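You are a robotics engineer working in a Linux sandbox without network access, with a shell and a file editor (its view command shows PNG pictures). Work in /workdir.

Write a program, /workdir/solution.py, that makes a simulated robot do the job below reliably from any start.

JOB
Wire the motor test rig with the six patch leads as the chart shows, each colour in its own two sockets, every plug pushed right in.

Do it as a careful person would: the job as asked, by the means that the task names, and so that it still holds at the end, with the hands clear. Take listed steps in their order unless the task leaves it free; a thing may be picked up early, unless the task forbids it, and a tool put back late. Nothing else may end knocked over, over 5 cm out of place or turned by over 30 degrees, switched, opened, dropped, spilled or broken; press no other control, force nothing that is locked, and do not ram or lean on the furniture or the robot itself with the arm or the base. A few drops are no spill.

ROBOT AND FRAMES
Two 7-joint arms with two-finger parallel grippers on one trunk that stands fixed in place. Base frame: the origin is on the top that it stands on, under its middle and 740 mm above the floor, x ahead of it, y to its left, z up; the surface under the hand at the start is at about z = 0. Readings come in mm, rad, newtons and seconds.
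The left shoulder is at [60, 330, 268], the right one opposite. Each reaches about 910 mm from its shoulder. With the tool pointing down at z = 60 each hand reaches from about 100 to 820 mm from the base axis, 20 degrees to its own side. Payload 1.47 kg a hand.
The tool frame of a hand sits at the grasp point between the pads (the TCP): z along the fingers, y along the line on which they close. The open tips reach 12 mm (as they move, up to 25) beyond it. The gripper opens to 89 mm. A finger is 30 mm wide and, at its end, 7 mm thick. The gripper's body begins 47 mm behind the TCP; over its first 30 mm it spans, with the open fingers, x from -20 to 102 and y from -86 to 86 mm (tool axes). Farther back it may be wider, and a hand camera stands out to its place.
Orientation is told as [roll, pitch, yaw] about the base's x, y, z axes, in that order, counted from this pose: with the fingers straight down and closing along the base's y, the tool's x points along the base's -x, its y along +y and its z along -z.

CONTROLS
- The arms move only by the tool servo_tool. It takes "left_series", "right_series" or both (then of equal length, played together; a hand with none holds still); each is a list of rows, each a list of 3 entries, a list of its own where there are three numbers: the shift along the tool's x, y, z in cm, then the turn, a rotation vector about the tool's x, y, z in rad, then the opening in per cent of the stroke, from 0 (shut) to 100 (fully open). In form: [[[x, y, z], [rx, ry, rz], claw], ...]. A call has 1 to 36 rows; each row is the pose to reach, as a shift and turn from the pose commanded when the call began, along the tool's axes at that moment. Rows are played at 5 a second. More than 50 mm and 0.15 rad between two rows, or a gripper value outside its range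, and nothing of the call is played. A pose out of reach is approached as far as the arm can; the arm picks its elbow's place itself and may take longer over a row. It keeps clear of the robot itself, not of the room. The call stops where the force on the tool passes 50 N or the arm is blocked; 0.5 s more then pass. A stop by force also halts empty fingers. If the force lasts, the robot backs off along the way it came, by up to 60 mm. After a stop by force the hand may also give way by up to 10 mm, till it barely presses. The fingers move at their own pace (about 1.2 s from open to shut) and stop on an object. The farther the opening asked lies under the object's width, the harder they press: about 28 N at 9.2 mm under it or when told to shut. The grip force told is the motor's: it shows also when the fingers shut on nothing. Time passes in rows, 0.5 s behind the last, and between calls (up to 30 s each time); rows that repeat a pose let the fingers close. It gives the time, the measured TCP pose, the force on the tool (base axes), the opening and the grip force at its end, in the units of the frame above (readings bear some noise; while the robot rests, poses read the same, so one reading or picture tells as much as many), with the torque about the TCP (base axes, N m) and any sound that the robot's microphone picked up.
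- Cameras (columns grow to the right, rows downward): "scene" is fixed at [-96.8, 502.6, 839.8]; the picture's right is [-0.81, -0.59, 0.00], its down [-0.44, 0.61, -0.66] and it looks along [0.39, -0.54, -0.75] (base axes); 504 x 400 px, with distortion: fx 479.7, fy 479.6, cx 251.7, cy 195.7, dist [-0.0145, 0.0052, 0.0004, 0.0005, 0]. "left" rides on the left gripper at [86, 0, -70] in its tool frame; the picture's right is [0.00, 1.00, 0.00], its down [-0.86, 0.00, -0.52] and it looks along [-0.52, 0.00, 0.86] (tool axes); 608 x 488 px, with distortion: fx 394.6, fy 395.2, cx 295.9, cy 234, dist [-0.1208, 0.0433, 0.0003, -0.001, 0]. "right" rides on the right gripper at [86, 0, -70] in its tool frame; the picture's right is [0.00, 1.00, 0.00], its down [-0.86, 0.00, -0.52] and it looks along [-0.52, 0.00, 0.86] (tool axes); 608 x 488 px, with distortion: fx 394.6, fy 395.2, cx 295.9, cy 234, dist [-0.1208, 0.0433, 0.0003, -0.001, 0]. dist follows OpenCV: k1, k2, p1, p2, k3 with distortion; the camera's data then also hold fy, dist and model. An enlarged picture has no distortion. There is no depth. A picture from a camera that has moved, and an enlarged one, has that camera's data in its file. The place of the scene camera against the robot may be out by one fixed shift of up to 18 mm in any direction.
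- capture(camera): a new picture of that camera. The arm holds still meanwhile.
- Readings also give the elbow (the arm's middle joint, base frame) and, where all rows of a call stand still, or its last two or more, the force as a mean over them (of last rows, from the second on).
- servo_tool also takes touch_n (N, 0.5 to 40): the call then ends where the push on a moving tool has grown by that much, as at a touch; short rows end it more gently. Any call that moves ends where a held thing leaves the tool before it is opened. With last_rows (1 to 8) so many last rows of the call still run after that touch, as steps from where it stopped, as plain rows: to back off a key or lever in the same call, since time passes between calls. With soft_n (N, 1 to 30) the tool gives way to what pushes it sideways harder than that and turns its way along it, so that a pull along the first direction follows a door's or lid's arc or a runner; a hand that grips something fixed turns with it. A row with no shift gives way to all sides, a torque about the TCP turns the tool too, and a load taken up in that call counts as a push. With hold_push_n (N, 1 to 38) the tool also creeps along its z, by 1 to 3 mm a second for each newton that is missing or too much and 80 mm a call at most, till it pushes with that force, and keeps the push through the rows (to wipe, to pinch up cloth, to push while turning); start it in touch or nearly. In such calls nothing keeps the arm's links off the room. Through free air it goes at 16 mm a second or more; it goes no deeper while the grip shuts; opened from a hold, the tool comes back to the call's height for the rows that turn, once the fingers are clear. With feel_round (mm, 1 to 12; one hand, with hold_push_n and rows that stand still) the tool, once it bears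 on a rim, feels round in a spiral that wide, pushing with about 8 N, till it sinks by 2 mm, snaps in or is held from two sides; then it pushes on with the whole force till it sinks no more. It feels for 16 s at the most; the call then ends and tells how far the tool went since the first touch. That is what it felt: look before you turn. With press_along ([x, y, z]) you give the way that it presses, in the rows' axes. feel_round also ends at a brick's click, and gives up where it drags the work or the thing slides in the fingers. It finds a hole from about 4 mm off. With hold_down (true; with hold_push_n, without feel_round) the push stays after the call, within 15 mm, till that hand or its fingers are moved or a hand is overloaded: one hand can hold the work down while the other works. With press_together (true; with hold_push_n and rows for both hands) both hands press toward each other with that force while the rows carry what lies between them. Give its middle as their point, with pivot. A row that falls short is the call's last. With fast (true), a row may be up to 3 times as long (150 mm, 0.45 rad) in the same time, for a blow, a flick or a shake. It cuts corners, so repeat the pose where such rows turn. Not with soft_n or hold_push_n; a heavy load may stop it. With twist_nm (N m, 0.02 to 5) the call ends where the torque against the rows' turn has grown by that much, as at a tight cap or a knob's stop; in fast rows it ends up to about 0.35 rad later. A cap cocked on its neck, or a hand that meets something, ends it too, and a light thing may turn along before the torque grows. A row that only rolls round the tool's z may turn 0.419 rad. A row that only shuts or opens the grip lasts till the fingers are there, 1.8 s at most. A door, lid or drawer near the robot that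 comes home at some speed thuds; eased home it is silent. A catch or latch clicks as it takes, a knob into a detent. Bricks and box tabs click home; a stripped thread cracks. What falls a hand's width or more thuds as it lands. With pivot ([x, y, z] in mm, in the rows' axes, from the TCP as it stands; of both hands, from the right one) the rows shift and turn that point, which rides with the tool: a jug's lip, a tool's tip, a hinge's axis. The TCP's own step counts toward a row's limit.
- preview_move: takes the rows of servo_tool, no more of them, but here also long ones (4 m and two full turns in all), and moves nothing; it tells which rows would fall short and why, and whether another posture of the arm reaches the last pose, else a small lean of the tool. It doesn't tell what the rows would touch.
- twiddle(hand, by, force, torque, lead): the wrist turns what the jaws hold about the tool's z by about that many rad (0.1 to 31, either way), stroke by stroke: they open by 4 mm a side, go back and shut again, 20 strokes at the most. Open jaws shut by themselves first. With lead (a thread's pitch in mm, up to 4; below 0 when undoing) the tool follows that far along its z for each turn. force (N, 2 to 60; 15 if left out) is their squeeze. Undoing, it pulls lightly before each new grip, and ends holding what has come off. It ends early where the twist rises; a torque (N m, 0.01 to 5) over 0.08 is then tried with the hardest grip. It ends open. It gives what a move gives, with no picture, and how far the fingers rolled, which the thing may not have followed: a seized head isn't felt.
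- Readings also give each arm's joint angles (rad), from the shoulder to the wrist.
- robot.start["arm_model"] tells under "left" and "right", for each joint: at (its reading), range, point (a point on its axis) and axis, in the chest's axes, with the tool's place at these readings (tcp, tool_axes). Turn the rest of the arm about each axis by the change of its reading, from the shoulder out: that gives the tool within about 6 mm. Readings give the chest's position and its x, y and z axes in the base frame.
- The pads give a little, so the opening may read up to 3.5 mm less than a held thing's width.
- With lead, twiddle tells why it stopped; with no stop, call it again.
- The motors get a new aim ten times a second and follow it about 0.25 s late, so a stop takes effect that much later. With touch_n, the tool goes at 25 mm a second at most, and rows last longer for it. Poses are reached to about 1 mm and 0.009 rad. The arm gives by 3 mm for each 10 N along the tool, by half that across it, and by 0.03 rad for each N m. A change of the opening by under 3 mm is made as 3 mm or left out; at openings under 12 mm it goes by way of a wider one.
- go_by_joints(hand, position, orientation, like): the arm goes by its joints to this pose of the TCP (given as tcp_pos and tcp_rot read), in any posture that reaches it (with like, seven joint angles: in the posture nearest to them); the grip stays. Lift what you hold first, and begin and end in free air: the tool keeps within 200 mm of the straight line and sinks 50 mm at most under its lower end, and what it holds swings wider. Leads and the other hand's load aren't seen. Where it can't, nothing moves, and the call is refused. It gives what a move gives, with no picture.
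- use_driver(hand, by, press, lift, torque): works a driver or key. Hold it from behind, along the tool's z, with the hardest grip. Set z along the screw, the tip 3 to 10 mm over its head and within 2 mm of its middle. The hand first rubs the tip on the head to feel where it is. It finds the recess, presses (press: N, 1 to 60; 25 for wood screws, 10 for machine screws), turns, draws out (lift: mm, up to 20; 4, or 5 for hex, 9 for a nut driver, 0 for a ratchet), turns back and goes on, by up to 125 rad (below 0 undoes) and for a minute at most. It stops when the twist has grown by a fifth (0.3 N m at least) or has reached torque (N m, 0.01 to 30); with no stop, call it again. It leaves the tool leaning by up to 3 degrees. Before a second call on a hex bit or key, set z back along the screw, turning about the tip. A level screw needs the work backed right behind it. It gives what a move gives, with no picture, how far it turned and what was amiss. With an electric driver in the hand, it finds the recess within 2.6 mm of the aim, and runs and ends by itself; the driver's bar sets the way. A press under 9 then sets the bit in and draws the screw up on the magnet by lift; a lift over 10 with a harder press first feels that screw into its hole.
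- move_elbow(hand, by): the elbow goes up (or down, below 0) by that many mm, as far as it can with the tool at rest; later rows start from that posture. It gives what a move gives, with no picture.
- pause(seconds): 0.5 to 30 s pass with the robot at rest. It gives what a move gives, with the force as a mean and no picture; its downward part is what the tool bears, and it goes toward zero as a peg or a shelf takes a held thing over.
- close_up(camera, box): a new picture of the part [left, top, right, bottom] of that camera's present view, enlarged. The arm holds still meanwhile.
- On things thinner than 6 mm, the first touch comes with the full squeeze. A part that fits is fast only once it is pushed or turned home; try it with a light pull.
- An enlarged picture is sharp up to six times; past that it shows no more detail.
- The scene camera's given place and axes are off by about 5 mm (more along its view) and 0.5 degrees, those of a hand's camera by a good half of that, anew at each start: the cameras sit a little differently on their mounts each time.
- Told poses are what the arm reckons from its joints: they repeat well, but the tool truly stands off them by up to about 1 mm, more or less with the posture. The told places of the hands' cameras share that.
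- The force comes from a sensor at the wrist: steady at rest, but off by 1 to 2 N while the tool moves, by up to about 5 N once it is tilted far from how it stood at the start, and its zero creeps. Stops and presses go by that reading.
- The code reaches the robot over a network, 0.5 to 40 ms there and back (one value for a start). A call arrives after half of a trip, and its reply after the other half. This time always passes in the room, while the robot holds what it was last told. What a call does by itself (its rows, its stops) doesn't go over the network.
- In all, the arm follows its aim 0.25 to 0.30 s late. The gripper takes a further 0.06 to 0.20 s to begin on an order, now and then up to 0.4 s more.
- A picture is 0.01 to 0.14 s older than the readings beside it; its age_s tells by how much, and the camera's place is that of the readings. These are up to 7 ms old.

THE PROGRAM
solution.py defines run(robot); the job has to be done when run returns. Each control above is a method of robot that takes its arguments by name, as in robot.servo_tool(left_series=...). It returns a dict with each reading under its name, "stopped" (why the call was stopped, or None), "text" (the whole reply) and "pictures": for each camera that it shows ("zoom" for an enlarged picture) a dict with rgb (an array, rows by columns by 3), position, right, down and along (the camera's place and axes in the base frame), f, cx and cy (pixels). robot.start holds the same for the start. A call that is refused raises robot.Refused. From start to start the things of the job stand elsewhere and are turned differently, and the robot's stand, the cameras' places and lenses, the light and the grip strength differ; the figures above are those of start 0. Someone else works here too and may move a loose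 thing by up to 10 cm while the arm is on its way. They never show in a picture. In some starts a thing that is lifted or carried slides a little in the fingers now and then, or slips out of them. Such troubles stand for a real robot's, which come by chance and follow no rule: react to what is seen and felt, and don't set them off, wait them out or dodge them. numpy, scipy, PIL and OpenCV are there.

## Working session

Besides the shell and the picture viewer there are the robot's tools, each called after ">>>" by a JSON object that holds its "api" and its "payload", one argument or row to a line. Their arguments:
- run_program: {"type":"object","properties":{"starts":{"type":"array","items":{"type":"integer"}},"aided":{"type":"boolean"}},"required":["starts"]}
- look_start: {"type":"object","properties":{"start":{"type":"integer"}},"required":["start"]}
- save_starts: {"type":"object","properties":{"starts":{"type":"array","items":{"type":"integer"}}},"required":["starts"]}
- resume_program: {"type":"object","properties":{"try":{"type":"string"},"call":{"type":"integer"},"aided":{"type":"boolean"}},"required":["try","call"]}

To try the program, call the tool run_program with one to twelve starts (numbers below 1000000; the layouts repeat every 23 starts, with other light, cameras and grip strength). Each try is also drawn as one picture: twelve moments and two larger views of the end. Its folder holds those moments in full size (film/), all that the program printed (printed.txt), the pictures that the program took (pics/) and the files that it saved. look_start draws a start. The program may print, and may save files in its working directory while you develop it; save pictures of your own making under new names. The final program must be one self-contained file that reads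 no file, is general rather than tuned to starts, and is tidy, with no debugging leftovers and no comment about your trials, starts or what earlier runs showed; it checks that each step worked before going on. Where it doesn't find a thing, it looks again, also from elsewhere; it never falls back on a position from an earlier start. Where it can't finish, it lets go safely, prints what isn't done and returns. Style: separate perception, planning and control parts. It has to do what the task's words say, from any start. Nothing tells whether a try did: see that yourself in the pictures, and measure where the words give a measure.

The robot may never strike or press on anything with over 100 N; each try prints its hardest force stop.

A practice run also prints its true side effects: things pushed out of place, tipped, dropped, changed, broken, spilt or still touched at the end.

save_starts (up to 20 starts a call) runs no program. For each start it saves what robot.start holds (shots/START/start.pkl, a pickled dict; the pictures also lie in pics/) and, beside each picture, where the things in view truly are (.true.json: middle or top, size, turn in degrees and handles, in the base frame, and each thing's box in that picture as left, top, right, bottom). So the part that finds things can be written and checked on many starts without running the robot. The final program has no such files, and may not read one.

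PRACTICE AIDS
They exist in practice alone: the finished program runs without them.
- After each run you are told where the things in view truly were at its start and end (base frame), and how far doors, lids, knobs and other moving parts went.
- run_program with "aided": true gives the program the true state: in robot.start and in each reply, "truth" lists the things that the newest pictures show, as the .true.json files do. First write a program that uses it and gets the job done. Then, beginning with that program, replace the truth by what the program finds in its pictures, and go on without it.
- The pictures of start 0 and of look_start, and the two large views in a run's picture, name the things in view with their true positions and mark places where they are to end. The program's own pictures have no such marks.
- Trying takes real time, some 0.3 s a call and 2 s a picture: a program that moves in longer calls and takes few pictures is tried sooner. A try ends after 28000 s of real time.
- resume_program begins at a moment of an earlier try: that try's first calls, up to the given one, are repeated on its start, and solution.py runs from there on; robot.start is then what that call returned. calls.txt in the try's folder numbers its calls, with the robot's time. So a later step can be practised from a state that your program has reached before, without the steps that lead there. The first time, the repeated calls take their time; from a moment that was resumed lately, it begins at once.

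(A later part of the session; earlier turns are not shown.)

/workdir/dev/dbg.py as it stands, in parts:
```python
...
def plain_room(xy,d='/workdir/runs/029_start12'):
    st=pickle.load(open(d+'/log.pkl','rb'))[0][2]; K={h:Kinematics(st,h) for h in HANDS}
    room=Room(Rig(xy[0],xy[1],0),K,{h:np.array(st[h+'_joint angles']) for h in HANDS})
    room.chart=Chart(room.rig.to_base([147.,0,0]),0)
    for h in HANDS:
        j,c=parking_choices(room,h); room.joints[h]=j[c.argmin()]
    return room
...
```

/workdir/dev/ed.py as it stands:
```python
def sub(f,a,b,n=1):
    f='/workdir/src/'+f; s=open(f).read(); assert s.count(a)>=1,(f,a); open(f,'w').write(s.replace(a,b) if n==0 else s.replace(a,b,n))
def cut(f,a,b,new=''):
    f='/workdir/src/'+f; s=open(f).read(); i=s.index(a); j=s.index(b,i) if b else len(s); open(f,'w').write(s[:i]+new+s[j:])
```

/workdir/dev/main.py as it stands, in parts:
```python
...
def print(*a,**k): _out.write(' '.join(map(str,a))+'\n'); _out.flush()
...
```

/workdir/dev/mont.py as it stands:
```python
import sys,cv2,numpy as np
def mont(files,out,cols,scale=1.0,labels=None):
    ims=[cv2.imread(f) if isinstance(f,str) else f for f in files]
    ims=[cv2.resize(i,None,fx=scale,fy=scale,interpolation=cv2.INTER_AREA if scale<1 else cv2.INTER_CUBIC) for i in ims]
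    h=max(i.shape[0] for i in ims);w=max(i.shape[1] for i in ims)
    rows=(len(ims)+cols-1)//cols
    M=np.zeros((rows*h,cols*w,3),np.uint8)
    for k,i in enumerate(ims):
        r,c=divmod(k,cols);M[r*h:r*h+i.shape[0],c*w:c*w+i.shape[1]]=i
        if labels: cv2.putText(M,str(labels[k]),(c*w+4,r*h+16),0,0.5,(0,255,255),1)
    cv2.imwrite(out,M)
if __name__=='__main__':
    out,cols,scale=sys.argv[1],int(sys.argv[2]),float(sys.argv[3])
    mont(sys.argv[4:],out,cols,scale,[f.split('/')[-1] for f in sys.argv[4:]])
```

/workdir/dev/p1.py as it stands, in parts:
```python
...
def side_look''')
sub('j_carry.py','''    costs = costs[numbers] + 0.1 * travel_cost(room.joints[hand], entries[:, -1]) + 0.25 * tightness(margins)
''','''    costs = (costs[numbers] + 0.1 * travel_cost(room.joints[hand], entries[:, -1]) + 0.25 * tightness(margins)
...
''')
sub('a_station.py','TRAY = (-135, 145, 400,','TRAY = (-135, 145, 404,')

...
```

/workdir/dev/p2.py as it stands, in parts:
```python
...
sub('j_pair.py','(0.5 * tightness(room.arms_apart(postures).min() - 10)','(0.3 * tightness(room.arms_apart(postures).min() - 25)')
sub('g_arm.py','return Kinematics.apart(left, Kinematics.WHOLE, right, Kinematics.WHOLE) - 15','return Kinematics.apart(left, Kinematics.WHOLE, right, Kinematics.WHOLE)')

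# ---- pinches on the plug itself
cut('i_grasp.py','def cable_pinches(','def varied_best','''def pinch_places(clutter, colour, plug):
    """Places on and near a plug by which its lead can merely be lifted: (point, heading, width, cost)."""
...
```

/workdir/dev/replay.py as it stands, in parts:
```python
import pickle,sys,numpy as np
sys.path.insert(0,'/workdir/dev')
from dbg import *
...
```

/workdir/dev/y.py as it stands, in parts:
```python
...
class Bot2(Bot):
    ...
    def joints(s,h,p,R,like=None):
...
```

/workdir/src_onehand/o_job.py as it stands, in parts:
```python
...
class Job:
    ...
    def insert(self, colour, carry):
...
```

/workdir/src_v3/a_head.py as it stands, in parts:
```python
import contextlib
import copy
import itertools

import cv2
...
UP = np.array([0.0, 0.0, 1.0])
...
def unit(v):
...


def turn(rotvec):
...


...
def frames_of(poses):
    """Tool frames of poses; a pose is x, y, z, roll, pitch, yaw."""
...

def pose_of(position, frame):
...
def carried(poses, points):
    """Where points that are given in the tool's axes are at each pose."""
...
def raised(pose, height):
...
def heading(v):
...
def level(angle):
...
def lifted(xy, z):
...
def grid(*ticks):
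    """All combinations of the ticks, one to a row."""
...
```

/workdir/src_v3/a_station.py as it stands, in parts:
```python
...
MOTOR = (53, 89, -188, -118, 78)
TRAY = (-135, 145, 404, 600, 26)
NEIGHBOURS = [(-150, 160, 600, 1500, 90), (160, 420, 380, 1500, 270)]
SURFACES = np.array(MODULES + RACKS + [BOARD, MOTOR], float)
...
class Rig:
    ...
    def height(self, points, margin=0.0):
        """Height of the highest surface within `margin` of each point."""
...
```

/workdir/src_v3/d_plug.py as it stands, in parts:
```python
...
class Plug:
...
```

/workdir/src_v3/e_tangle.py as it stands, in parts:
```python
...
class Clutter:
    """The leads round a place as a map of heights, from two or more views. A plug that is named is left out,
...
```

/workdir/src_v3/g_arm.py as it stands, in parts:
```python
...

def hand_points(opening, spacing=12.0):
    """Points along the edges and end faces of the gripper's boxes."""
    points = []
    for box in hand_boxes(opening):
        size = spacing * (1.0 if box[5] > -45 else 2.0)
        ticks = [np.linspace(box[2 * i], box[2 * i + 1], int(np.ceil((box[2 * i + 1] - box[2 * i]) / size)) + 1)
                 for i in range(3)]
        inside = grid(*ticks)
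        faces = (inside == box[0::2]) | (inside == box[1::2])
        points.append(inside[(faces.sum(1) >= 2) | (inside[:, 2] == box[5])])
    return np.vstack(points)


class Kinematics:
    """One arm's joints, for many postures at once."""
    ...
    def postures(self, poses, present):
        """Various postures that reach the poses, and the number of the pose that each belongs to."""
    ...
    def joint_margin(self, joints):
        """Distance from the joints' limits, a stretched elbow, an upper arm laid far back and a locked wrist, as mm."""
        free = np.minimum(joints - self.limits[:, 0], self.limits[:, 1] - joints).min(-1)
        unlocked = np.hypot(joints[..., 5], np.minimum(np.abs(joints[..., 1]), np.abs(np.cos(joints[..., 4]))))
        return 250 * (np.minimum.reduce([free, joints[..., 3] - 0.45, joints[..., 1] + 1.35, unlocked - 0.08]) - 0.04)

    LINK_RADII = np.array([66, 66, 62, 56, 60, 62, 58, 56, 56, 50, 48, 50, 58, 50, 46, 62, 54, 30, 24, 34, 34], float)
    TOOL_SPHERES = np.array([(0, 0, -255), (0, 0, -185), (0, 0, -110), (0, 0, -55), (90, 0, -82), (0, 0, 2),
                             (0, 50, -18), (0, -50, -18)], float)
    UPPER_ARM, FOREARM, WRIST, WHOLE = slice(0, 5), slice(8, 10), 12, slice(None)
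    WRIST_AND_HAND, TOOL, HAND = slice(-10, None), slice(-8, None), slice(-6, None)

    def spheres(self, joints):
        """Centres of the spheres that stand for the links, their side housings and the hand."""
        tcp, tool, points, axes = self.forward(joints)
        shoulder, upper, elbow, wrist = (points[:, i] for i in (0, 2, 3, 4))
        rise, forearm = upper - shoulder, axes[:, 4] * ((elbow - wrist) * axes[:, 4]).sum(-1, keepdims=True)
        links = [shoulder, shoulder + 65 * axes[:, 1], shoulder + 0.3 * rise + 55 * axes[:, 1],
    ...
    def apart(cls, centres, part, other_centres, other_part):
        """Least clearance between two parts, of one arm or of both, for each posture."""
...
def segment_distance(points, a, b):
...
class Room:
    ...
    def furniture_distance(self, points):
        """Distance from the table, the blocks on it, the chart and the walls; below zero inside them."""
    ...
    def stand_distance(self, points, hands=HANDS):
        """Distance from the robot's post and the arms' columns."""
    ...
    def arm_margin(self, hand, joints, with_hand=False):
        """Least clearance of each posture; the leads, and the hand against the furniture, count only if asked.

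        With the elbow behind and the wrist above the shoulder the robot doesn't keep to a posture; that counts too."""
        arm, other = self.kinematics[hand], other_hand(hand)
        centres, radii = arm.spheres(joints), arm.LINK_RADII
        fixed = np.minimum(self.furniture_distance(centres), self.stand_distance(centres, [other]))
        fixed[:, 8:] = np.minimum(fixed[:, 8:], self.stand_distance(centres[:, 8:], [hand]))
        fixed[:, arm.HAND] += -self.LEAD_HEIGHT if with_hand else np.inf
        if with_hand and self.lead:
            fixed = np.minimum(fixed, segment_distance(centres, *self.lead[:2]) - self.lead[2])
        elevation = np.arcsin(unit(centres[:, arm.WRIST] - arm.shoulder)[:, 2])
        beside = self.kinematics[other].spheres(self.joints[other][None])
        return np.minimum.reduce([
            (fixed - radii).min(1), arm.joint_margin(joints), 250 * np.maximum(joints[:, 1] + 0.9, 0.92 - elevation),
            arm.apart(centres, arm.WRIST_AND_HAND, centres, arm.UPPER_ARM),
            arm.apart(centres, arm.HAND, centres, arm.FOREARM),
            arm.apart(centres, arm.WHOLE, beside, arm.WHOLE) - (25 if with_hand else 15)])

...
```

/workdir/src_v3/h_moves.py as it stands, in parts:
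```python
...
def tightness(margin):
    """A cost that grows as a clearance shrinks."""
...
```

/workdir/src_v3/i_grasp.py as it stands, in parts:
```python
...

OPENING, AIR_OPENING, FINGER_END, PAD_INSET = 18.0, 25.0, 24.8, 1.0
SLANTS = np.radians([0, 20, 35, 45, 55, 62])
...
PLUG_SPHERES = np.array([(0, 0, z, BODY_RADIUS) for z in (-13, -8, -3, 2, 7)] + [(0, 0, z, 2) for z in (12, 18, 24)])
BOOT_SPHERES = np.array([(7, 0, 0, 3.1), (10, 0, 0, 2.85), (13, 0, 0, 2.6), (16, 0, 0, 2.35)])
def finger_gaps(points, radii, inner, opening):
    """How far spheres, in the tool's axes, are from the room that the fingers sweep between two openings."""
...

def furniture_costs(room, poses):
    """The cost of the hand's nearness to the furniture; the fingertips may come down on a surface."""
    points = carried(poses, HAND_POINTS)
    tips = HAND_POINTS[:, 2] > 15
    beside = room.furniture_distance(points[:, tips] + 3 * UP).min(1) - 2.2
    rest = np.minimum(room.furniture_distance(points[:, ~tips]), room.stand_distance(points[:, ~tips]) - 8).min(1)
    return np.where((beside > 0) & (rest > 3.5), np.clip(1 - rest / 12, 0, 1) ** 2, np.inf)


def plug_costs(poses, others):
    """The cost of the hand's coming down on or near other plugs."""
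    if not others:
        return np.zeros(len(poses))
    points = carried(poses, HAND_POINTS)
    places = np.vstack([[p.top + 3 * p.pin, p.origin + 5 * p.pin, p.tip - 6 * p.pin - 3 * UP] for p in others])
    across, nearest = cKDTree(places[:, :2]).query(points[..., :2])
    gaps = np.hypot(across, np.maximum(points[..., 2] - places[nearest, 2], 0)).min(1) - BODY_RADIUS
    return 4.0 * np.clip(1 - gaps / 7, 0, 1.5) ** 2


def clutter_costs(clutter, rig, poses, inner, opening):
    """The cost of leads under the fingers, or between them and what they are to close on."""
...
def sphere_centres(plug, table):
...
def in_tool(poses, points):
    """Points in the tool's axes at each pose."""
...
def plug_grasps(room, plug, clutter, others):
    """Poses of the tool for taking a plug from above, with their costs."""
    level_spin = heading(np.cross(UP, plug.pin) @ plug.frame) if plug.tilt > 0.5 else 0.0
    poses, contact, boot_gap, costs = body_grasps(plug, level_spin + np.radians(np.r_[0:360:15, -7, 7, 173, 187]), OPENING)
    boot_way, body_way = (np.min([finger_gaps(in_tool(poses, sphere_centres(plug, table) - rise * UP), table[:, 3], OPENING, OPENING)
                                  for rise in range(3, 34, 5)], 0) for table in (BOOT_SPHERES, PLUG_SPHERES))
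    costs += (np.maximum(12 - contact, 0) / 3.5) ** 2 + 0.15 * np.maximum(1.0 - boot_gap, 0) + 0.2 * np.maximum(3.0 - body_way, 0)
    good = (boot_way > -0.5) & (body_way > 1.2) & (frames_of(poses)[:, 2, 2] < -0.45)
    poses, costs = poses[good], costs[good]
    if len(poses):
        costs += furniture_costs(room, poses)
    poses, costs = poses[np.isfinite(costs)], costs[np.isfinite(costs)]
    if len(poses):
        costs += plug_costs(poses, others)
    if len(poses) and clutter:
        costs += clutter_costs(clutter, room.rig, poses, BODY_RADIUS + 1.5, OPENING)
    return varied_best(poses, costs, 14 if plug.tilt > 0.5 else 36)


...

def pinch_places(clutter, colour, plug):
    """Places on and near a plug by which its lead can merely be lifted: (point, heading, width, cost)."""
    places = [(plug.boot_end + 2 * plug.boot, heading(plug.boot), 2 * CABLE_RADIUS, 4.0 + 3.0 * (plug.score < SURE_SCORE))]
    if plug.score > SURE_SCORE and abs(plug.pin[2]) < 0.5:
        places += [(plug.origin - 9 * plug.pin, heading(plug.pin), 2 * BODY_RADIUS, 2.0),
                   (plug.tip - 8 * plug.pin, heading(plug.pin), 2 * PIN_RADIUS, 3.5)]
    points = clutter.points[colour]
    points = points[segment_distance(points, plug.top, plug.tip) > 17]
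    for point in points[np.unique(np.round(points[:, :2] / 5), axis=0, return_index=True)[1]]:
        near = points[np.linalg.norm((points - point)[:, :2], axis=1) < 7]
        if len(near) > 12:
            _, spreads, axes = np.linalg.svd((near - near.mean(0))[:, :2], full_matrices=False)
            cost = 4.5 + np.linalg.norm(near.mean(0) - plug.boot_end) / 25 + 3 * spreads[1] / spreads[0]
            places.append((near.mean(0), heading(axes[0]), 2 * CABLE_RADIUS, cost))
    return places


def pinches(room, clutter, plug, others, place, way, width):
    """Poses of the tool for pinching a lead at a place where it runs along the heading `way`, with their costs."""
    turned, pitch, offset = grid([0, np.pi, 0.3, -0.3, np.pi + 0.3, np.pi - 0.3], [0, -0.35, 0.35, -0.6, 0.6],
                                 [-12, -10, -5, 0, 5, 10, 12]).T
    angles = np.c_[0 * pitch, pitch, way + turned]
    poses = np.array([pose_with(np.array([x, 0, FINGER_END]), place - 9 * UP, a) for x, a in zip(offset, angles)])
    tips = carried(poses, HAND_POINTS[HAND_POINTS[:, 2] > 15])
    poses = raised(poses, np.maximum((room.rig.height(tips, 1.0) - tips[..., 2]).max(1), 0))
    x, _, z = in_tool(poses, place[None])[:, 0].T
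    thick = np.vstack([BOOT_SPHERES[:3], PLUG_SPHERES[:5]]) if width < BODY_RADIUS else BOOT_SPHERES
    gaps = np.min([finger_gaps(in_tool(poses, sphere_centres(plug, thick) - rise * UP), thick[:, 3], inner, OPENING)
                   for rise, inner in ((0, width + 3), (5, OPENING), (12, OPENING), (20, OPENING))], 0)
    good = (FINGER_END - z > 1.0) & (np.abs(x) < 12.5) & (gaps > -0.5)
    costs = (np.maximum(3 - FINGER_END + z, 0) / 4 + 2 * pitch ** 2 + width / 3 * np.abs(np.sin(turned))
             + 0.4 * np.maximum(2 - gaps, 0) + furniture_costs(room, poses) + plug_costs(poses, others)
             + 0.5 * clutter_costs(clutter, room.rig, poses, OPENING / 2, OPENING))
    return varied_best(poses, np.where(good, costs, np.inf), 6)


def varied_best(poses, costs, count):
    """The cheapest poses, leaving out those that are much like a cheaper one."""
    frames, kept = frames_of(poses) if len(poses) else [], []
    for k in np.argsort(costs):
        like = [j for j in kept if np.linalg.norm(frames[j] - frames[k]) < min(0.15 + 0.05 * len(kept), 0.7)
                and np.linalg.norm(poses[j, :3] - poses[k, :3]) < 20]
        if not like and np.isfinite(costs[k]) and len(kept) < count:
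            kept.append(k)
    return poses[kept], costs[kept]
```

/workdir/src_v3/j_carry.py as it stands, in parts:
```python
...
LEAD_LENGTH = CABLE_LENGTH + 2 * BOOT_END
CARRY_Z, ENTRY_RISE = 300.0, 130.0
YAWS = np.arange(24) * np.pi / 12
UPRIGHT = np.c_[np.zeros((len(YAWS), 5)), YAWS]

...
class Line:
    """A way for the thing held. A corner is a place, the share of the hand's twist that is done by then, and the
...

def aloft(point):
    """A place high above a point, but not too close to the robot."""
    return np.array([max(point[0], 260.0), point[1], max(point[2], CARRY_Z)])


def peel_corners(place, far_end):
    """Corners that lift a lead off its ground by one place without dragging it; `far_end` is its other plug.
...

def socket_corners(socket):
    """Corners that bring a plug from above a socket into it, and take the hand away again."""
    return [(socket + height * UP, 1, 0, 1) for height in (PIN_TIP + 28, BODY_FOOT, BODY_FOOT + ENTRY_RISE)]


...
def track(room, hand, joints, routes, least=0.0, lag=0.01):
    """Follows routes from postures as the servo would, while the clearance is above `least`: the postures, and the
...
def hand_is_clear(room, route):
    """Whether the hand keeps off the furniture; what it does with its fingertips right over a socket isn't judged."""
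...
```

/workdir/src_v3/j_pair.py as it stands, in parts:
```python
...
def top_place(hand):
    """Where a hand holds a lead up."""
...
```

```bash
cd /workdir/dev; cat > /tmp/e.py <<'E'
import sys; sys.path.insert(0,'/workdir/dev')
from ed import *
sub('a_head.py','import copy\n','import copy\nimport functools\n')
sub('a_station.py','TRAY = (-135, 145, 404, 600, 26)\nNEIGHBOURS = [(-150, 160, 600, 1500, 90), (160, 420, 380, 1500, 270)]',
 'TRAY = (-135, 145, 408, 600, 9)\nNEIGHBOURS = [(-150, 160, 600, 1500, 90), (180, 420, 530, 1500, 330), (-125, 135, 440, 600, 26)]')
sub('g_arm.py','def hand_points(opening, spacing=12.0):','@functools.cache\ndef hand_points(opening, spacing=12.0):')
sub('g_arm.py','''        """Distance from the joints' limits, a stretched elbow, an upper arm laid far back and a locked wrist, as mm."""''',
'''        """Distance, as mm, from the joints' limits, a stretched elbow, an upper arm laid far back, and a wrist that is
        locked or bent the other way."""''')
sub('g_arm.py','''        return 250 * (np.minimum.reduce([free, joints[..., 3] - 0.45, joints[..., 1] + 1.35, unlocked - 0.08]) - 0.04)''',
'''        return 250 * (np.minimum.reduce([free, joints[..., 3] - 0.45, joints[..., 1] + 1.35, unlocked - 0.08,
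                                         joints[..., 5] + 0.6]) - 0.04)''')
sub('g_arm.py','''    UPPER_ARM, FOREARM, WRIST, WHOLE = slice(0, 5), slice(8, 10), 12, slice(None)''',
'''    SHOULDER, UPPER_ARM, FOREARM, WRIST, WHOLE = slice(0, 1), slice(0, 5), slice(8, 10), 12, slice(None)''')
sub('g_arm.py','''            arm.apart(centres, arm.HAND, centres, arm.FOREARM),
''','''            arm.apart(centres, arm.HAND, centres, arm.FOREARM), arm.apart(centres, arm.WHOLE, beside, arm.SHOULDER) - 62,
''')
sub('i_grasp.py','OPENING, AIR_OPENING, FINGER_END, PAD_INSET = 18.0, 25.0, 24.8, 1.0','OPENING, AIR_OPENING, CABLE_OPENING = 18.0, 25.0, 12.5\nFINGER_END, PAD_INSET = 24.8, 1.0')
cut('i_grasp.py','def furniture_costs','def plug_costs','''def furniture_costs(room, poses, opening=OPENING):
    """The cost of the hand's nearness to the furniture; the fingertips may come down on a surface."""
    points = carried(poses, hand_points(opening))
    tips = hand_points(opening)[:, 2] > 15
    beside = room.furniture_distance(points[:, tips] + 3 * UP).min(1) - 2.2
    rest = np.minimum(room.furniture_distance(points[:, ~tips]), room.stand_distance(points[:, ~tips]) - 8).min(1)
    return np.where((beside > 0) & (rest > 3.5), np.clip(1 - rest / 12, 0, 1) ** 2, np.inf)


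''')
cut('i_grasp.py','def pinch_places','def varied_best','''def pinch_places(clutter, colour, plug):
    """The likeliest places on and near a plug by which its lead can merely be lifted: (point, heading, width, cost)."""
    places = [(plug.boot_end + 2 * plug.boot, heading(plug.boot), 2 * CABLE_RADIUS, 4.0 + 3.0 * (plug.score < SURE_SCORE))]
    if plug.score > SURE_SCORE:
        ways = heading(plug.pin) + np.pi / 4 * np.arange(4 if abs(plug.pin[2]) > 0.8 else 1)
        places += [(plug.origin - 9 * plug.pin, way, 2 * BODY_RADIUS, 2.0) for way in ways]
        if plug.pin[2] > -0.5:
            places += [(plug.tip - 8 * plug.pin, way, 2 * PIN_RADIUS, 3.5) for way in ways]
    points = clutter.points[colour]
    points = points[segment_distance(points, plug.top, plug.tip) > 17]
    for point in points[np.unique(np.round(points[:, :2] / 5), axis=0, return_index=True)[1]]:
        near = points[np.linalg.norm((points - point)[:, :2], axis=1) < 7]
        if len(near) > 12:
            _, spreads, axes = np.linalg.svd((near - near.mean(0))[:, :2], full_matrices=False)
            cost = 4.5 + np.linalg.norm(near.mean(0) - plug.boot_end) / 25 + 3 * spreads[1] / spreads[0]
            places.append((near.mean(0), heading(axes[0]), 2 * CABLE_RADIUS, cost))
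    kept = []
    for place in sorted(places, key=lambda place: place[3]):
        if place[2] != 2 * CABLE_RADIUS or all(np.linalg.norm(place[0] - other[0]) > 5 for other in kept):
            kept.append(place)
    return kept[:14]


def pinch_opening(width):
    return OPENING if width > BODY_RADIUS else CABLE_OPENING


def pinches(room, clutter, plug, others, place, way, width):
    """Poses of the tool for pinching a lead at a place where it runs along the heading `way`, with their costs."""
    opening = pinch_opening(width)
    flip, turned, pitch, roll, along, aside = grid([0, np.pi], [0, 0.35, -0.35], [0, -0.35, 0.35, -0.6, 0.6, -0.9, 0.9],
                                                   [0, 0.3, -0.3], [-12, -10, -5, 0, 5, 10, 12], [0, 1, -1]).T
    poses = np.c_[np.zeros((len(flip), 3)), roll, pitch, way + flip + turned]
    points = np.c_[along, aside * ((opening - width) / 2 - 1.7), 0 * along + FINGER_END]
    poses[:, :3] = place - np.einsum("nij,nj->ni", frames_of(poses), points + [0, 0, -(width / 2 + 3)])
    tips = carried(poses, hand_points(opening)[hand_points(opening)[:, 2] > 15])
    poses = raised(poses, np.maximum((room.rig.height(tips, 1.0) - tips[..., 2]).max(1), 0))
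    x, y, z = in_tool(poses, place[None])[:, 0].T
    thick = np.vstack([BOOT_SPHERES[:3], PLUG_SPHERES[:5]]) if width < BODY_RADIUS else BOOT_SPHERES
    gaps = np.min([finger_gaps(in_tool(poses, sphere_centres(plug, thick) - rise * UP), thick[:, 3], inner, opening)
                   for rise, inner in ((0, width + 3), (5, opening), (12, opening), (20, opening))], 0)
    costs = (np.maximum(3 - FINGER_END + z, 0) / 4 + 2 * pitch ** 2 + 8 * roll ** 2 + width / 3 * np.abs(np.sin(turned))
             + 0.4 * np.maximum(2 - gaps, 0) + 0.25 * np.abs(y))
    good = (FINGER_END - z > 1.0) & (np.abs(x) < 12.5) & (np.abs(y) < (opening - width) / 2 - 1.2) & (gaps > -0.5)
    poses, costs = poses[good], costs[good]
    if len(poses):
        costs += furniture_costs(room, poses, opening)
    poses, costs = poses[np.isfinite(costs)], costs[np.isfinite(costs)]
    if len(poses):
        costs += plug_costs(poses, others) + 0.5 * clutter_costs(clutter, room.rig, poses, opening / 2, opening)
    return varied_best(poses, costs, 24)


''')
E
python3 /tmp/e.py; time python3 pin.py
```

```text
035_start2 302 green [ -48.1  -382.24   12.69] pin [0.03 0.85 0.53] boot [ 0.98  0.07 -0.17]
  places 6 ok 4
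    2.9 [ -48.4  -389.85    7.89] 12.0 10 [None, np.float64(6.1)]
    3.9 [ -47.52 -367.86   21.74] 3.7 13 [None, np.float64(7.3)]
    7.4 [ -30.39 -381.06    9.68] 3.2 2 [None, None]
    7.8 [ -22.13 -380.06    8.23] 3.2 7 [None, np.float64(9.7)]
035_start2 312 green [ 132.04 -385.1    14.62] pin [0.08 0.67 0.74] boot [ 0.41  0.66 -0.63]
  places 4 ok 2
    2.3 [ 131.35 -391.1     7.94] 12.0 16 [None, np.float64(2.6)]
    4.1 [ 133.35 -373.79   27.24] 3.7 13 [None, np.float64(4.2)]
035_start2 1193 red [-25.79 394.06   7.95] pin [-0.12 -0.96 -0.26] boot [ 0.99 -0.12 -0.02]
  places 7 ok 5
    6.2 [ -7.93 391.9    7.62] 3.2 12 [np.float64(7.2), None]
    7.2 [  3.5  389.58   6.37] 3.2 13 [np.float64(8.1), None]
    7.5 [ -1.64 390.74   6.93] 3.2 10 [np.float64(7.9), None]
    8.1 [  8.54 388.46   5.82] 3.2 12 [np.float64(8.4), None]
035_start2 1204 red [160.54 346.3    6.38] pin [-1.    0.08  0.03] boot [ 0.07  0.98 -0.2 ]
  places 1 ok 1
    7.5 [161.88 363.88   2.79] 3.2 7 [np.float64(7.6), None]
035_start5 727 red [-173.07  339.86    6.1 ] pin [ 0.98 -0.2  -0.02] boot [0.09 0.35 0.93]
  places 6 ok 6
    3.4 [-181.89  341.66    6.25] 12.0 6 [None, None]
    5.5 [-171.5   346.15   22.89] 3.2 11 [None, None]
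    5.8 [-156.42  336.45    5.82] 3.7 6 [None, None]
    6.2 [-145.51  347.51   22.84] 3.2 12 [None, None]
035_start5 737 red [  9.06 390.57   6.04] pin [ 0.19 -0.98 -0.01] boot [-0.96 -0.19  0.22]
  places 7 ok 5
    5.4 [ -8.15 387.13  10.03] 3.2 13 [np.float64(6.1), None]
    6.3 [-21.36 383.    12.79] 3.2 14 [np.float64(8.0), None]
    6.9 [-12.89 385.71  10.94] 3.2 13 [np.float64(7.9), None]
    6.9 [-27.13 381.11  14.05] 3.2 15 [np.float64(8.2), None]
035_start2 1309 white [ -95.1  -315.33   27.32] pin [-0.39  0.92 -0.  ] boot [0.55 0.23 0.8 ]
  places 14 ok 14
    2.0 [ -91.6  -323.62   27.33] 12.0 13 [None, None]
    4.0 [-101.71 -299.67   27.31] 3.7 11 [None, None]
    4.6 [ -85.23 -311.15   41.78] 3.2 24 [None, None]
    7.5 [-126.66 -297.76   27.37] 3.2 15 [None, None]
035_start2 1320 white [-137.11 -328.6    15.32] pin [ 0.27 -0.44  0.86] boot [0.2  0.89 0.4 ]
  places 14 ok 11
    4.1 [-132.59 -336.16   29.86] 3.7 15 [None, None]
    4.2 [-139.5  -324.6     7.63] 12.0 3 [None, None]
    4.2 [-132.59 -336.16   29.86] 3.7 13 [None, None]
    4.6 [-132.59 -336.16   29.86] 3.7 14 [None, None]
real	0m33.870s
user	0m32.949s
sys	0m1.084s
```

```bash
cd /workdir/dev; cat > r1.py <<'E'
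from dbg import *
room=plain_room((330,-15))
print(room.kinematics['right'].limits.T)
for place in ([238,-339,24],[200,-340,8],[157,325,6]):
  for hand in HANDS:
    print(place,hand)
    for lean in (0,0.2,0.4,0.6,0.9):
        row=[]
        for b in np.arange(8)*np.pi/4:
            fr=turn(lean*np.cross(UP,level(b)))@turn(YAWS[::3,None]*UP)@TOOL_DOWN
            poses=pose_of(np.array(place)-FINGER_END*fr[:,:,2],fr)
            j,n=room.kinematics[hand].postures(poses,room.joints[hand])
            row.append('%4d'%room.arm_margin(hand,j).max() if len(j) else '   -')
        print('  ',lean,*row)
E
python3 r1.py
```

```text
[[-3.05 -2.02 -3.05 -0.05 -3.05 -1.66 -3.05]
 [ 3.05  2.06  3.05  3.16  3.05  3.11  3.05]]
[238, -339, 24] left
   0  -22  -22  -22  -22  -22  -22  -22  -22
   0.2   14   27    8  -32  -55  -82    -    -
   0.4    -   57   24  -55 -106    -    -    -
   0.6    -   80   42  -54 -152    -    -    -
   0.9    -   38   57  -21  -96    -    -    -
[238, -339, 24] right
   0    -    -    -    -    -    -    -    -
   0.2   16    6    -    -    -    -    -    8
   0.4   60   43  -39    -    -    -    5   48
   0.6   93   82   25    -    -    -  -11   34
   0.9   88   38   66    -    -    -  -73   -8
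[200, -340, 8] left
   0  -48  -48  -48  -48  -48  -48  -48  -48
   0.2  -14    3  -29  -72  -91 -109    -    -
   0.4   22   34   -6  -85 -145    -    -    -
   0.6    -   58   23  -76 -142    -    -    -
   0.9    -   46   52  -12  -69    -    -    -
[200, -340, 8] right
   0    -    -    -    -    -    -    -    -
   0.2  -50    -    -    -    -    -    -    -
   0.4   27   13    -    -    -    -    -   18
   0.6   71   53    1    -    -    -  -12   33
   0.9   72   46   52    -    -    -  -74   -9
[157, 325, 6] left
   0    -    -    -    -    -    -    -    -
   0.2    -    -    -    -    -    -    -    -
   0.4    1    0    -    -    -    -    -    0
   0.6   42   40    -    -    -    -  -48   26
   0.9   70   64   48    -    -    -   43   50
[157, 325, 6] right
   0  -79  -79  -79  -79  -79  -79  -79  -79
   0.2  -24  -36  -73 -109 -134 -104  -62  -34
   0.4   13    -    -    - -164  -93  -28    6
   0.6   39    -    -    - -109  -56    6   31
   0.9    -    -    -    -  -59  -32   41   50
```

```bash
cd /workdir/dev; cat > /tmp/e.py <<'E'
import sys; sys.path.insert(0,'/workdir/dev')
from ed import *
sub('i_grasp.py','def plug_costs','''def cramp_costs(room, poses):
    """The cost of the wrist's being so near a shoulder that neither arm can well get there."""
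    wrists = carried(poses, Kinematics.TOOL_SPHERES[:1])
    shoulders = np.array([arm.shoulder for arm in room.kinematics.values()])
    return 0.4 * tightness(np.linalg.norm(wrists - shoulders, axis=-1).min(1) - 222)


def plug_costs''')
sub('i_grasp.py','        costs += furniture_costs(room, poses)\n','        costs += furniture_costs(room, poses) + cramp_costs(room, poses)\n')
sub('i_grasp.py','        costs += furniture_costs(room, poses, opening)\n','        costs += furniture_costs(room, poses, opening) + cramp_costs(room, poses)\n')
sub('i_grasp.py','[0, 0.3, -0.3], [-12,','[0, 0.25, -0.25, 0.45, -0.45], [-12,')
sub('i_grasp.py','8 * roll ** 2','6 * roll ** 2')
E
python3 /tmp/e.py; time python3 pin.py
```

```text
035_start2 302 green [ -48.1  -382.24   12.69] pin [0.03 0.85 0.53] boot [ 0.98  0.07 -0.17]
  places 6 ok 4
    3.4 [ -48.4  -389.85    7.89] 12.0 7 [None, np.float64(5.0)]
    3.9 [ -47.52 -367.86   21.74] 3.7 10 [None, np.float64(7.4)]
    7.6 [ -22.13 -380.06    8.23] 3.2 6 [None, np.float64(9.3)]
    8.4 [ -30.39 -381.06    9.68] 3.2 1 [None, None]
035_start2 312 green [ 132.04 -385.1    14.62] pin [0.08 0.67 0.74] boot [ 0.41  0.66 -0.63]
  places 4 ok 2
    2.3 [ 131.35 -391.1     7.94] 12.0 14 [None, np.float64(2.6)]
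    4.1 [ 133.35 -373.79   27.24] 3.7 19 [None, np.float64(4.2)]
035_start2 1193 red [-25.79 394.06   7.95] pin [-0.12 -0.96 -0.26] boot [ 0.99 -0.12 -0.02]
  places 7 ok 5
    7.2 [ -7.93 391.9    7.62] 3.2 10 [np.float64(7.6), None]
    7.3 [ -1.64 390.74   6.93] 3.2 9 [np.float64(8.1), None]
    7.7 [  3.5  389.58   6.37] 3.2 11 [np.float64(8.1), None]
    7.8 [  8.54 388.46   5.82] 3.2 10 [np.float64(8.0), None]
035_start2 1204 red [160.54 346.3    6.38] pin [-1.    0.08  0.03] boot [ 0.07  0.98 -0.2 ]
  places 1 ok 1
    7.5 [161.88 363.88   2.79] 3.2 7 [np.float64(7.6), None]
035_start5 727 red [-173.07  339.86    6.1 ] pin [ 0.98 -0.2  -0.02] boot [0.09 0.35 0.93]
  places 6 ok 6
    4.5 [-181.89  341.66    6.25] 12.0 5 [None, None]
    6.3 [-171.5   346.15   22.89] 3.2 12 [None, None]
    6.9 [-145.51  347.51   22.84] 3.2 13 [None, None]
    7.4 [-150.47  346.47   22.93] 3.2 11 [None, None]
035_start5 737 red [  9.06 390.57   6.04] pin [ 0.19 -0.98 -0.01] boot [-0.96 -0.19  0.22]
  places 7 ok 5
    5.1 [ -8.15 387.13  10.03] 3.2 11 [np.float64(5.7), None]
    6.5 [-21.36 383.    12.79] 3.2 13 [np.float64(7.4), None]
    6.5 [-12.89 385.71  10.94] 3.2 10 [np.float64(7.5), None]
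    7.2 [-27.13 381.11  14.05] 3.2 13 [np.float64(8.5), None]
035_start2 1309 white [ -95.1  -315.33   27.32] pin [-0.39  0.92 -0.  ] boot [0.55 0.23 0.8 ]
  places 14 ok 14
    2.8 [ -91.6  -323.62   27.33] 12.0 10 [None, None]
    4.5 [-101.71 -299.67   27.31] 3.7 11 [None, None]
    4.8 [ -85.23 -311.15   41.78] 3.2 23 [None, None]
    8.2 [-126.66 -297.76   27.37] 3.2 16 [None, None]
035_start2 1320 white [-137.11 -328.6    15.32] pin [ 0.27 -0.44  0.86] boot [0.2  0.89 0.4 ]
  places 14 ok 9
    4.5 [-132.59 -336.16   29.86] 3.7 16 [None, None]
    4.6 [-132.59 -336.16   29.86] 3.7 12 [None, None]
    5.4 [-132.59 -336.16   29.86] 3.7 15 [None, None]
    5.7 [-132.59 -336.16   29.86] 3.7 15 [None, None]
real	0m49.351s
user	0m47.731s
sys	0m1.796s
```

```bash
cd /workdir/dev; cat > r2.py <<'E'
from dbg import *
def get(run,idx):
    place,o,fr,sc,cl=pickle.load(open(f'/tmp/m_{run}_{idx}.pkl','rb')); room=plain_room(place[:2]); plug=Plug(o,fr,sc); clutter=Clutter.__new__(Clutter); clutter.__dict__=cl
    return room,plug,clutter
room,plug,clutter=get('035_start2',1309)
print(room.joints)
place,way,width,cost=pinch_places(clutter,'white',plug)[0]
poses,costs=pinches(room, clutter, plug, [], place, way, width); print(np.c_[poses,costs])
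for hand in HANDS:
    j,n=room.kinematics[hand].postures(poses,room.joints[hand]); 
    if not len(j): continue
    m=room.arm_margin(hand,j); k=np.argsort(-m)[:5]; print(hand,len(j), m[k],n[k]); print(j[k])
    ways_in = raised(poses[n, None], np.linspace(0, ENTRY_RISE, 4) * np.ones((len(j), 1)))
    e,mm=track(room,hand,j,ways_in); print(mm[k])
    line = Line(peel_corners(place, None) + [(top_place(hand), 1, 0, 0)])
    for spin in (-1.5,0,1.5):
        routes=line.routes(poses[n[k]],np.zeros((len(k),3)),np.full(len(k),spin))
        ps,ms=track(room,hand,j[k],routes,-100,1); print(spin,ms,[hand_is_clear(room,r[1:]) for r in routes]); print(room.arm_margin(hand,ps[0]).round())
E
python3 r2.py
```

```text
{'left': array([-0.9 , -0.45,  0.  ,  1.5 ,  0.  ,  1.9 , -2.  ]), 'right': array([-0.  , -0.45,  0.  ,  1.5 ,  0.  ,  1.9 ,  1.66])}
[[ 247.28 -347.58   47.9     0.25    0.      1.97    0.77]
 [ 247.28 -347.58   47.9    -0.25    0.      5.11    0.77]
 [ 243.61 -350.27   47.9     0.25    0.      1.62    2.09]
 [ 243.61 -350.27   47.9    -0.25    0.      4.76    2.09]
 [ 243.23 -342.53   51.35    0.25    0.35    1.62    2.25]
 [ 243.23 -342.53   51.35   -0.25   -0.35    4.76    2.25]
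 [ 244.27 -340.45   51.35    0.25    0.35    1.97    2.76]
 [ 239.26 -328.58   49.09    0.25    0.9     1.97    3.21]
 [ 239.39 -343.26   48.86    0.      0.6     4.76    3.53]
 [ 239.39 -343.26   48.86    0.     -0.6     1.62    3.53]]
left 84 [56.57 56.57 56.57 51.65 50.38] [7 7 7 7 4]
[[ 0.48  1.05  0.85  1.67 -2.55  0.2   1.92]
 [ 0.55  0.99  0.77  1.64 -2.66  0.15  2.12]
 [ 0.62  0.95  0.7   1.61 -2.77  0.12  2.3 ]
 [-2.72 -1.1  -2.22  1.69 -2.49  0.24  1.79]
 [ 0.46  1.33  1.23  1.39 -1.06  0.9   0.1 ]]
[-14.28 -14.28 -14.28 -14.27 -11.18]
-1.5 [-193.4  -190.7  -183.86 -108.94 -158.97] [np.True_, np.True_, np.True_, np.True_, np.True_]
[  57.   40.   20.  -12.  -82. -193.   57.   57.   57.   57.   57.   57.   57.   57.   57.   57.   57.   57.   57.   57.   57.]
0 [-193.89 -191.35 -184.69 -109.85 -161.34] [np.True_, np.True_, np.True_, np.True_, np.True_]
[  57.   40.   20.  -12.  -82. -194.   57.   57.   57.   57.   57.   57.   57.   57.   57.   57.   57.   57.   57.   57.   57.]
1.5 [-194.39 -192.01 -185.53 -107.88 -163.36] [np.True_, np.True_, np.True_, np.True_, np.True_]
[  57.   40.   20.  -12.  -82. -194.   57.   57.   57.   57.   57.   57.   57.   57.   57.   57.   57.   57.   57.   57.   57.]
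right 131 [57.77 57.64 57.04 56.55 56.46] [7 7 7 7 7]
[[ 1.69 -0.06 -0.9   2.89 -0.77  1.16  2.74]
 [ 1.64 -0.06 -0.85  2.89 -0.77  1.16  2.74]
 [ 1.29 -0.04 -0.5   2.89 -0.75  1.14  2.72]
 [ 0.88 -0.04 -0.09  2.89 -0.73  1.13  2.71]
 [ 0.8  -0.04 -0.01  2.89 -0.73  1.13  2.71]]
[-6.6  -2.68 -7.21 24.31 30.92]
-1.5 [-106.14 -103.87 -106.75 -110.64 -107.01] [np.True_, np.True_, np.True_, np.True_, np.True_]
[  58.   59.  -26.  -79. -106.   58.   58.   58.   58.   58.   58.   58.   58.   58.   58.   58.   58.   58.   58.   58.   58.]
0 [-106.14 -103.87 -108.39  -89.    -76.98] [np.True_, np.True_, np.True_, np.True_, np.True_]
[  58.   59.  -26.  -79. -106.   58.   58.   58.   58.   58.   58.   58.   58.   58.   58.   58.   58.   58.   58.   58.   58.]
1.5 [-106.14 -103.87 -109.96 -102.74  -91.79] [np.True_, np.True_, np.True_, np.True_, np.True_]
[  58.   59.  -26.  -79. -106.   58.   58.   58.   58.   58.   58.   58.   58.   58.   58.   58.   58.   58.   58.   58.   58.]
```

```bash
cd /workdir/dev; cat > /tmp/e.py <<'E'
import sys; sys.path.insert(0,'/workdir/dev')
from ed import *
cut('j_carry.py','def aloft','def socket_corners','''def cramp(point):
    """How much farther ahead a point would have to be for an upright hand to have room there, clear of the shoulders."""
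    return max(SHOULDER_X + np.sqrt(max(ELBOW_ROOM ** 2 - (abs(point[1]) - SHOULDER_Y) ** 2, 0)) - point[0], 0.0)


def aloft(point):
    """A place high above a point, but not too close to the robot."""
    return np.array([max(point[0] + cramp(point), 260.0), point[1], max(point[2], CARRY_Z)])


def peel_corners(place, far_end):
    """Corners that lift a lead off its ground by one place without dragging it; `far_end` is its other plug.

    A plug that stands in a hole of the rack is drawn out slantwise, in line with its boot and pin, lest it wedge."""
    def corner(point, twist, lean):
        point = point + [min(cramp(point), 0.5 * max(point[2] - 60, 0)), 0, 0]
        return point, twist, np.clip(cramp(point) / 70, lean, 1), 0

    if far_end is None:
        return [(place, 0, 1, 0), (place + 28 * UP, 0, 1, 0), corner((place + aloft(place)) / 2, 0, 0.7),
                (aloft(place), 0.2, 0, 0)]
    span, standing = np.linalg.norm(place - far_end.origin), far_end.tilt < 0.3
    outward = unit(place - far_end.origin)
    pull = unit(unit(lifted(far_end.boot if standing else outward, 0)) + (1.55 if standing else 4.0) * UP)
    corners = [(place, 0, 1, 0), (place + 28 * UP - outward * np.clip(span - 195, 0, 8), 0, 1, 0)]
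    if span > 120:
        corners.append(corner(far_end.origin + unit(outward + pull) * min(span, 185), 0, 0.5))
    return corners + [corner(far_end.origin + 175 * pull, 0.05, 0), corner(far_end.origin + 245 * pull, 0.15, 0),
                      (aloft(far_end.origin + 245 * pull), 0.3, 0, 0)]


''')
sub('j_carry.py','CARRY_Z, ENTRY_RISE = 300.0, 130.0\n','CARRY_Z, ENTRY_RISE = 300.0, 130.0\nSHOULDER_X, SHOULDER_Y, ELBOW_ROOM = 60.0, 330.0, 290.0\n')
E
python3 /tmp/e.py; time python3 pin.py | tail -20; cat t.py
```

```text
    6.9 [-145.51  347.51   22.84] 3.2 13 [np.float64(7.1), None]
    7.4 [-150.47  346.47   22.93] 3.2 11 [np.float64(7.5), None]
035_start5 737 red [  9.06 390.57   6.04] pin [ 0.19 -0.98 -0.01] boot [-0.96 -0.19  0.22]
  places 7 ok 5
    5.1 [ -8.15 387.13  10.03] 3.2 11 [np.float64(5.2), None]
    6.5 [-21.36 383.    12.79] 3.2 13 [np.float64(6.7), None]
    6.5 [-12.89 385.71  10.94] 3.2 10 [np.float64(6.7), None]
    7.2 [-27.13 381.11  14.05] 3.2 13 [np.float64(7.6), None]
035_start2 1309 white [ -95.1  -315.33   27.32] pin [-0.39  0.92 -0.  ] boot [0.55 0.23 0.8 ]
  places 14 ok 14
    2.8 [ -91.6  -323.62   27.33] 12.0 10 [None, np.float64(3.8)]
    4.5 [-101.71 -299.67   27.31] 3.7 11 [None, np.float64(4.8)]
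    4.8 [ -85.23 -311.15   41.78] 3.2 23 [None, np.float64(5.0)]
    8.2 [-126.66 -297.76   27.37] 3.2 16 [None, np.float64(8.4)]
035_start2 1320 white [-137.11 -328.6    15.32] pin [ 0.27 -0.44  0.86] boot [0.2  0.89 0.4 ]
  places 14 ok 9
    4.5 [-132.59 -336.16   29.86] 3.7 16 [None, np.float64(5.6)]
    4.6 [-132.59 -336.16   29.86] 3.7 12 [None, np.float64(5.3)]
    5.4 [-132.59 -336.16   29.86] 3.7 15 [None, np.float64(5.9)]
    5.7 [-132.59 -336.16   29.86] 3.7 15 [None, np.float64(6.8)]
from t3 import *
import dbg
for xy,colour,(room,holder,pose,er,plug,cable,held) in cases(int(sys.argv[1])):
    t=time.time(); plan=plan_catch(room,holder,pose,er,plug,cable); t1=time.time()
    print('\n',xy,colour[:3],'t%.0f'%np.degrees(plug.tilt),plan and 'c%.1f s%d'%(plan[1].cost,np.degrees(np.arccos(np.clip(plan[1].held.pin[2],-1,1)))),'%.0fs'%(t1-t),end=' ')
    if not plan: continue
    of,ca=plan; room.joints[holder]=of.postures[-1]; room.joints[ca.hand]=ca.postures[0]
    d=plan_descent(room,{holder:of.route[-1],ca.hand:ca.route[0]},{holder:held,ca.hand:ca.held},er,ca.hand)
    print(d and 'd%.1f'%d[0],'%.0fs'%(time.time()-t1),end=' ')
    if not d: continue
    for h,c in d[1].items(): room.joints[h]=c.postures[-1]
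    to=plan_touch(room,ca.hand,er.sockets[ca.hand]+24*UP,[])
    print(to and 'touch %.1f p%.1f'%(to.cost,to.route[0][4]),to and len(free_path(room,ca.hand,to.entry,np.random.default_rng(0)) or []),end='')
real	0m43.441s
user	0m41.852s
sys	0m1.776s
```

```bash
cd /workdir/dev; sed -i 's/60.0, 330.0, 290.0/60.0, 330.0, 255.0/' ../src/j_carry.py; python3 pin.py | awk '/start/{print;n=0;next} n++<3' | cut -c1-120
```

```text
035_start2 302 green [ -48.1  -382.24   12.69] pin [0.03 0.85 0.53] boot [ 0.98  0.07 -0.17]
  places 6 ok 4
    3.4 [ -48.4  -389.85    7.89] 12.0 7 [None, np.float64(4.0)]
    3.9 [ -47.52 -367.86   21.74] 3.7 10 [None, np.float64(5.4)]
035_start2 312 green [ 132.04 -385.1    14.62] pin [0.08 0.67 0.74] boot [ 0.41  0.66 -0.63]
  places 4 ok 2
    2.3 [ 131.35 -391.1     7.94] 12.0 14 [None, np.float64(2.6)]
    4.1 [ 133.35 -373.79   27.24] 3.7 19 [None, np.float64(4.2)]
035_start2 1193 red [-25.79 394.06   7.95] pin [-0.12 -0.96 -0.26] boot [ 0.99 -0.12 -0.02]
  places 7 ok 5
    7.2 [ -7.93 391.9    7.62] 3.2 10 [np.float64(7.6), None]
    7.3 [ -1.64 390.74   6.93] 3.2 9 [np.float64(8.1), None]
035_start2 1204 red [160.54 346.3    6.38] pin [-1.    0.08  0.03] boot [ 0.07  0.98 -0.2 ]
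  places 1 ok 1
    7.5 [161.88 363.88   2.79] 3.2 7 [np.float64(7.6), None]
035_start5 727 red [-173.07  339.86    6.1 ] pin [ 0.98 -0.2  -0.02] boot [0.09 0.35 0.93]
  places 6 ok 6
    4.5 [-181.89  341.66    6.25] 12.0 5 [np.float64(6.0), None]
    6.3 [-171.5   346.15   22.89] 3.2 12 [np.float64(8.2), None]
035_start5 737 red [  9.06 390.57   6.04] pin [ 0.19 -0.98 -0.01] boot [-0.96 -0.19  0.22]
  places 7 ok 5
    5.1 [ -8.15 387.13  10.03] 3.2 11 [np.float64(5.7), None]
    6.5 [-21.36 383.    12.79] 3.2 13 [np.float64(7.4), None]
035_start2 1309 white [ -95.1  -315.33   27.32] pin [-0.39  0.92 -0.  ] boot [0.55 0.23 0.8 ]
  places 14 ok 14
    2.8 [ -91.6  -323.62   27.33] 12.0 10 [None, np.float64(3.8)]
    4.5 [-101.71 -299.67   27.31] 3.7 11 [None, np.float64(5.2)]
035_start2 1320 white [-137.11 -328.6    15.32] pin [ 0.27 -0.44  0.86] boot [0.2  0.89 0.4 ]
  places 14 ok 9
    4.5 [-132.59 -336.16   29.86] 3.7 16 [None, np.float64(5.7)]
    4.6 [-132.59 -336.16   29.86] 3.7 12 [None, np.float64(5.7)]
```

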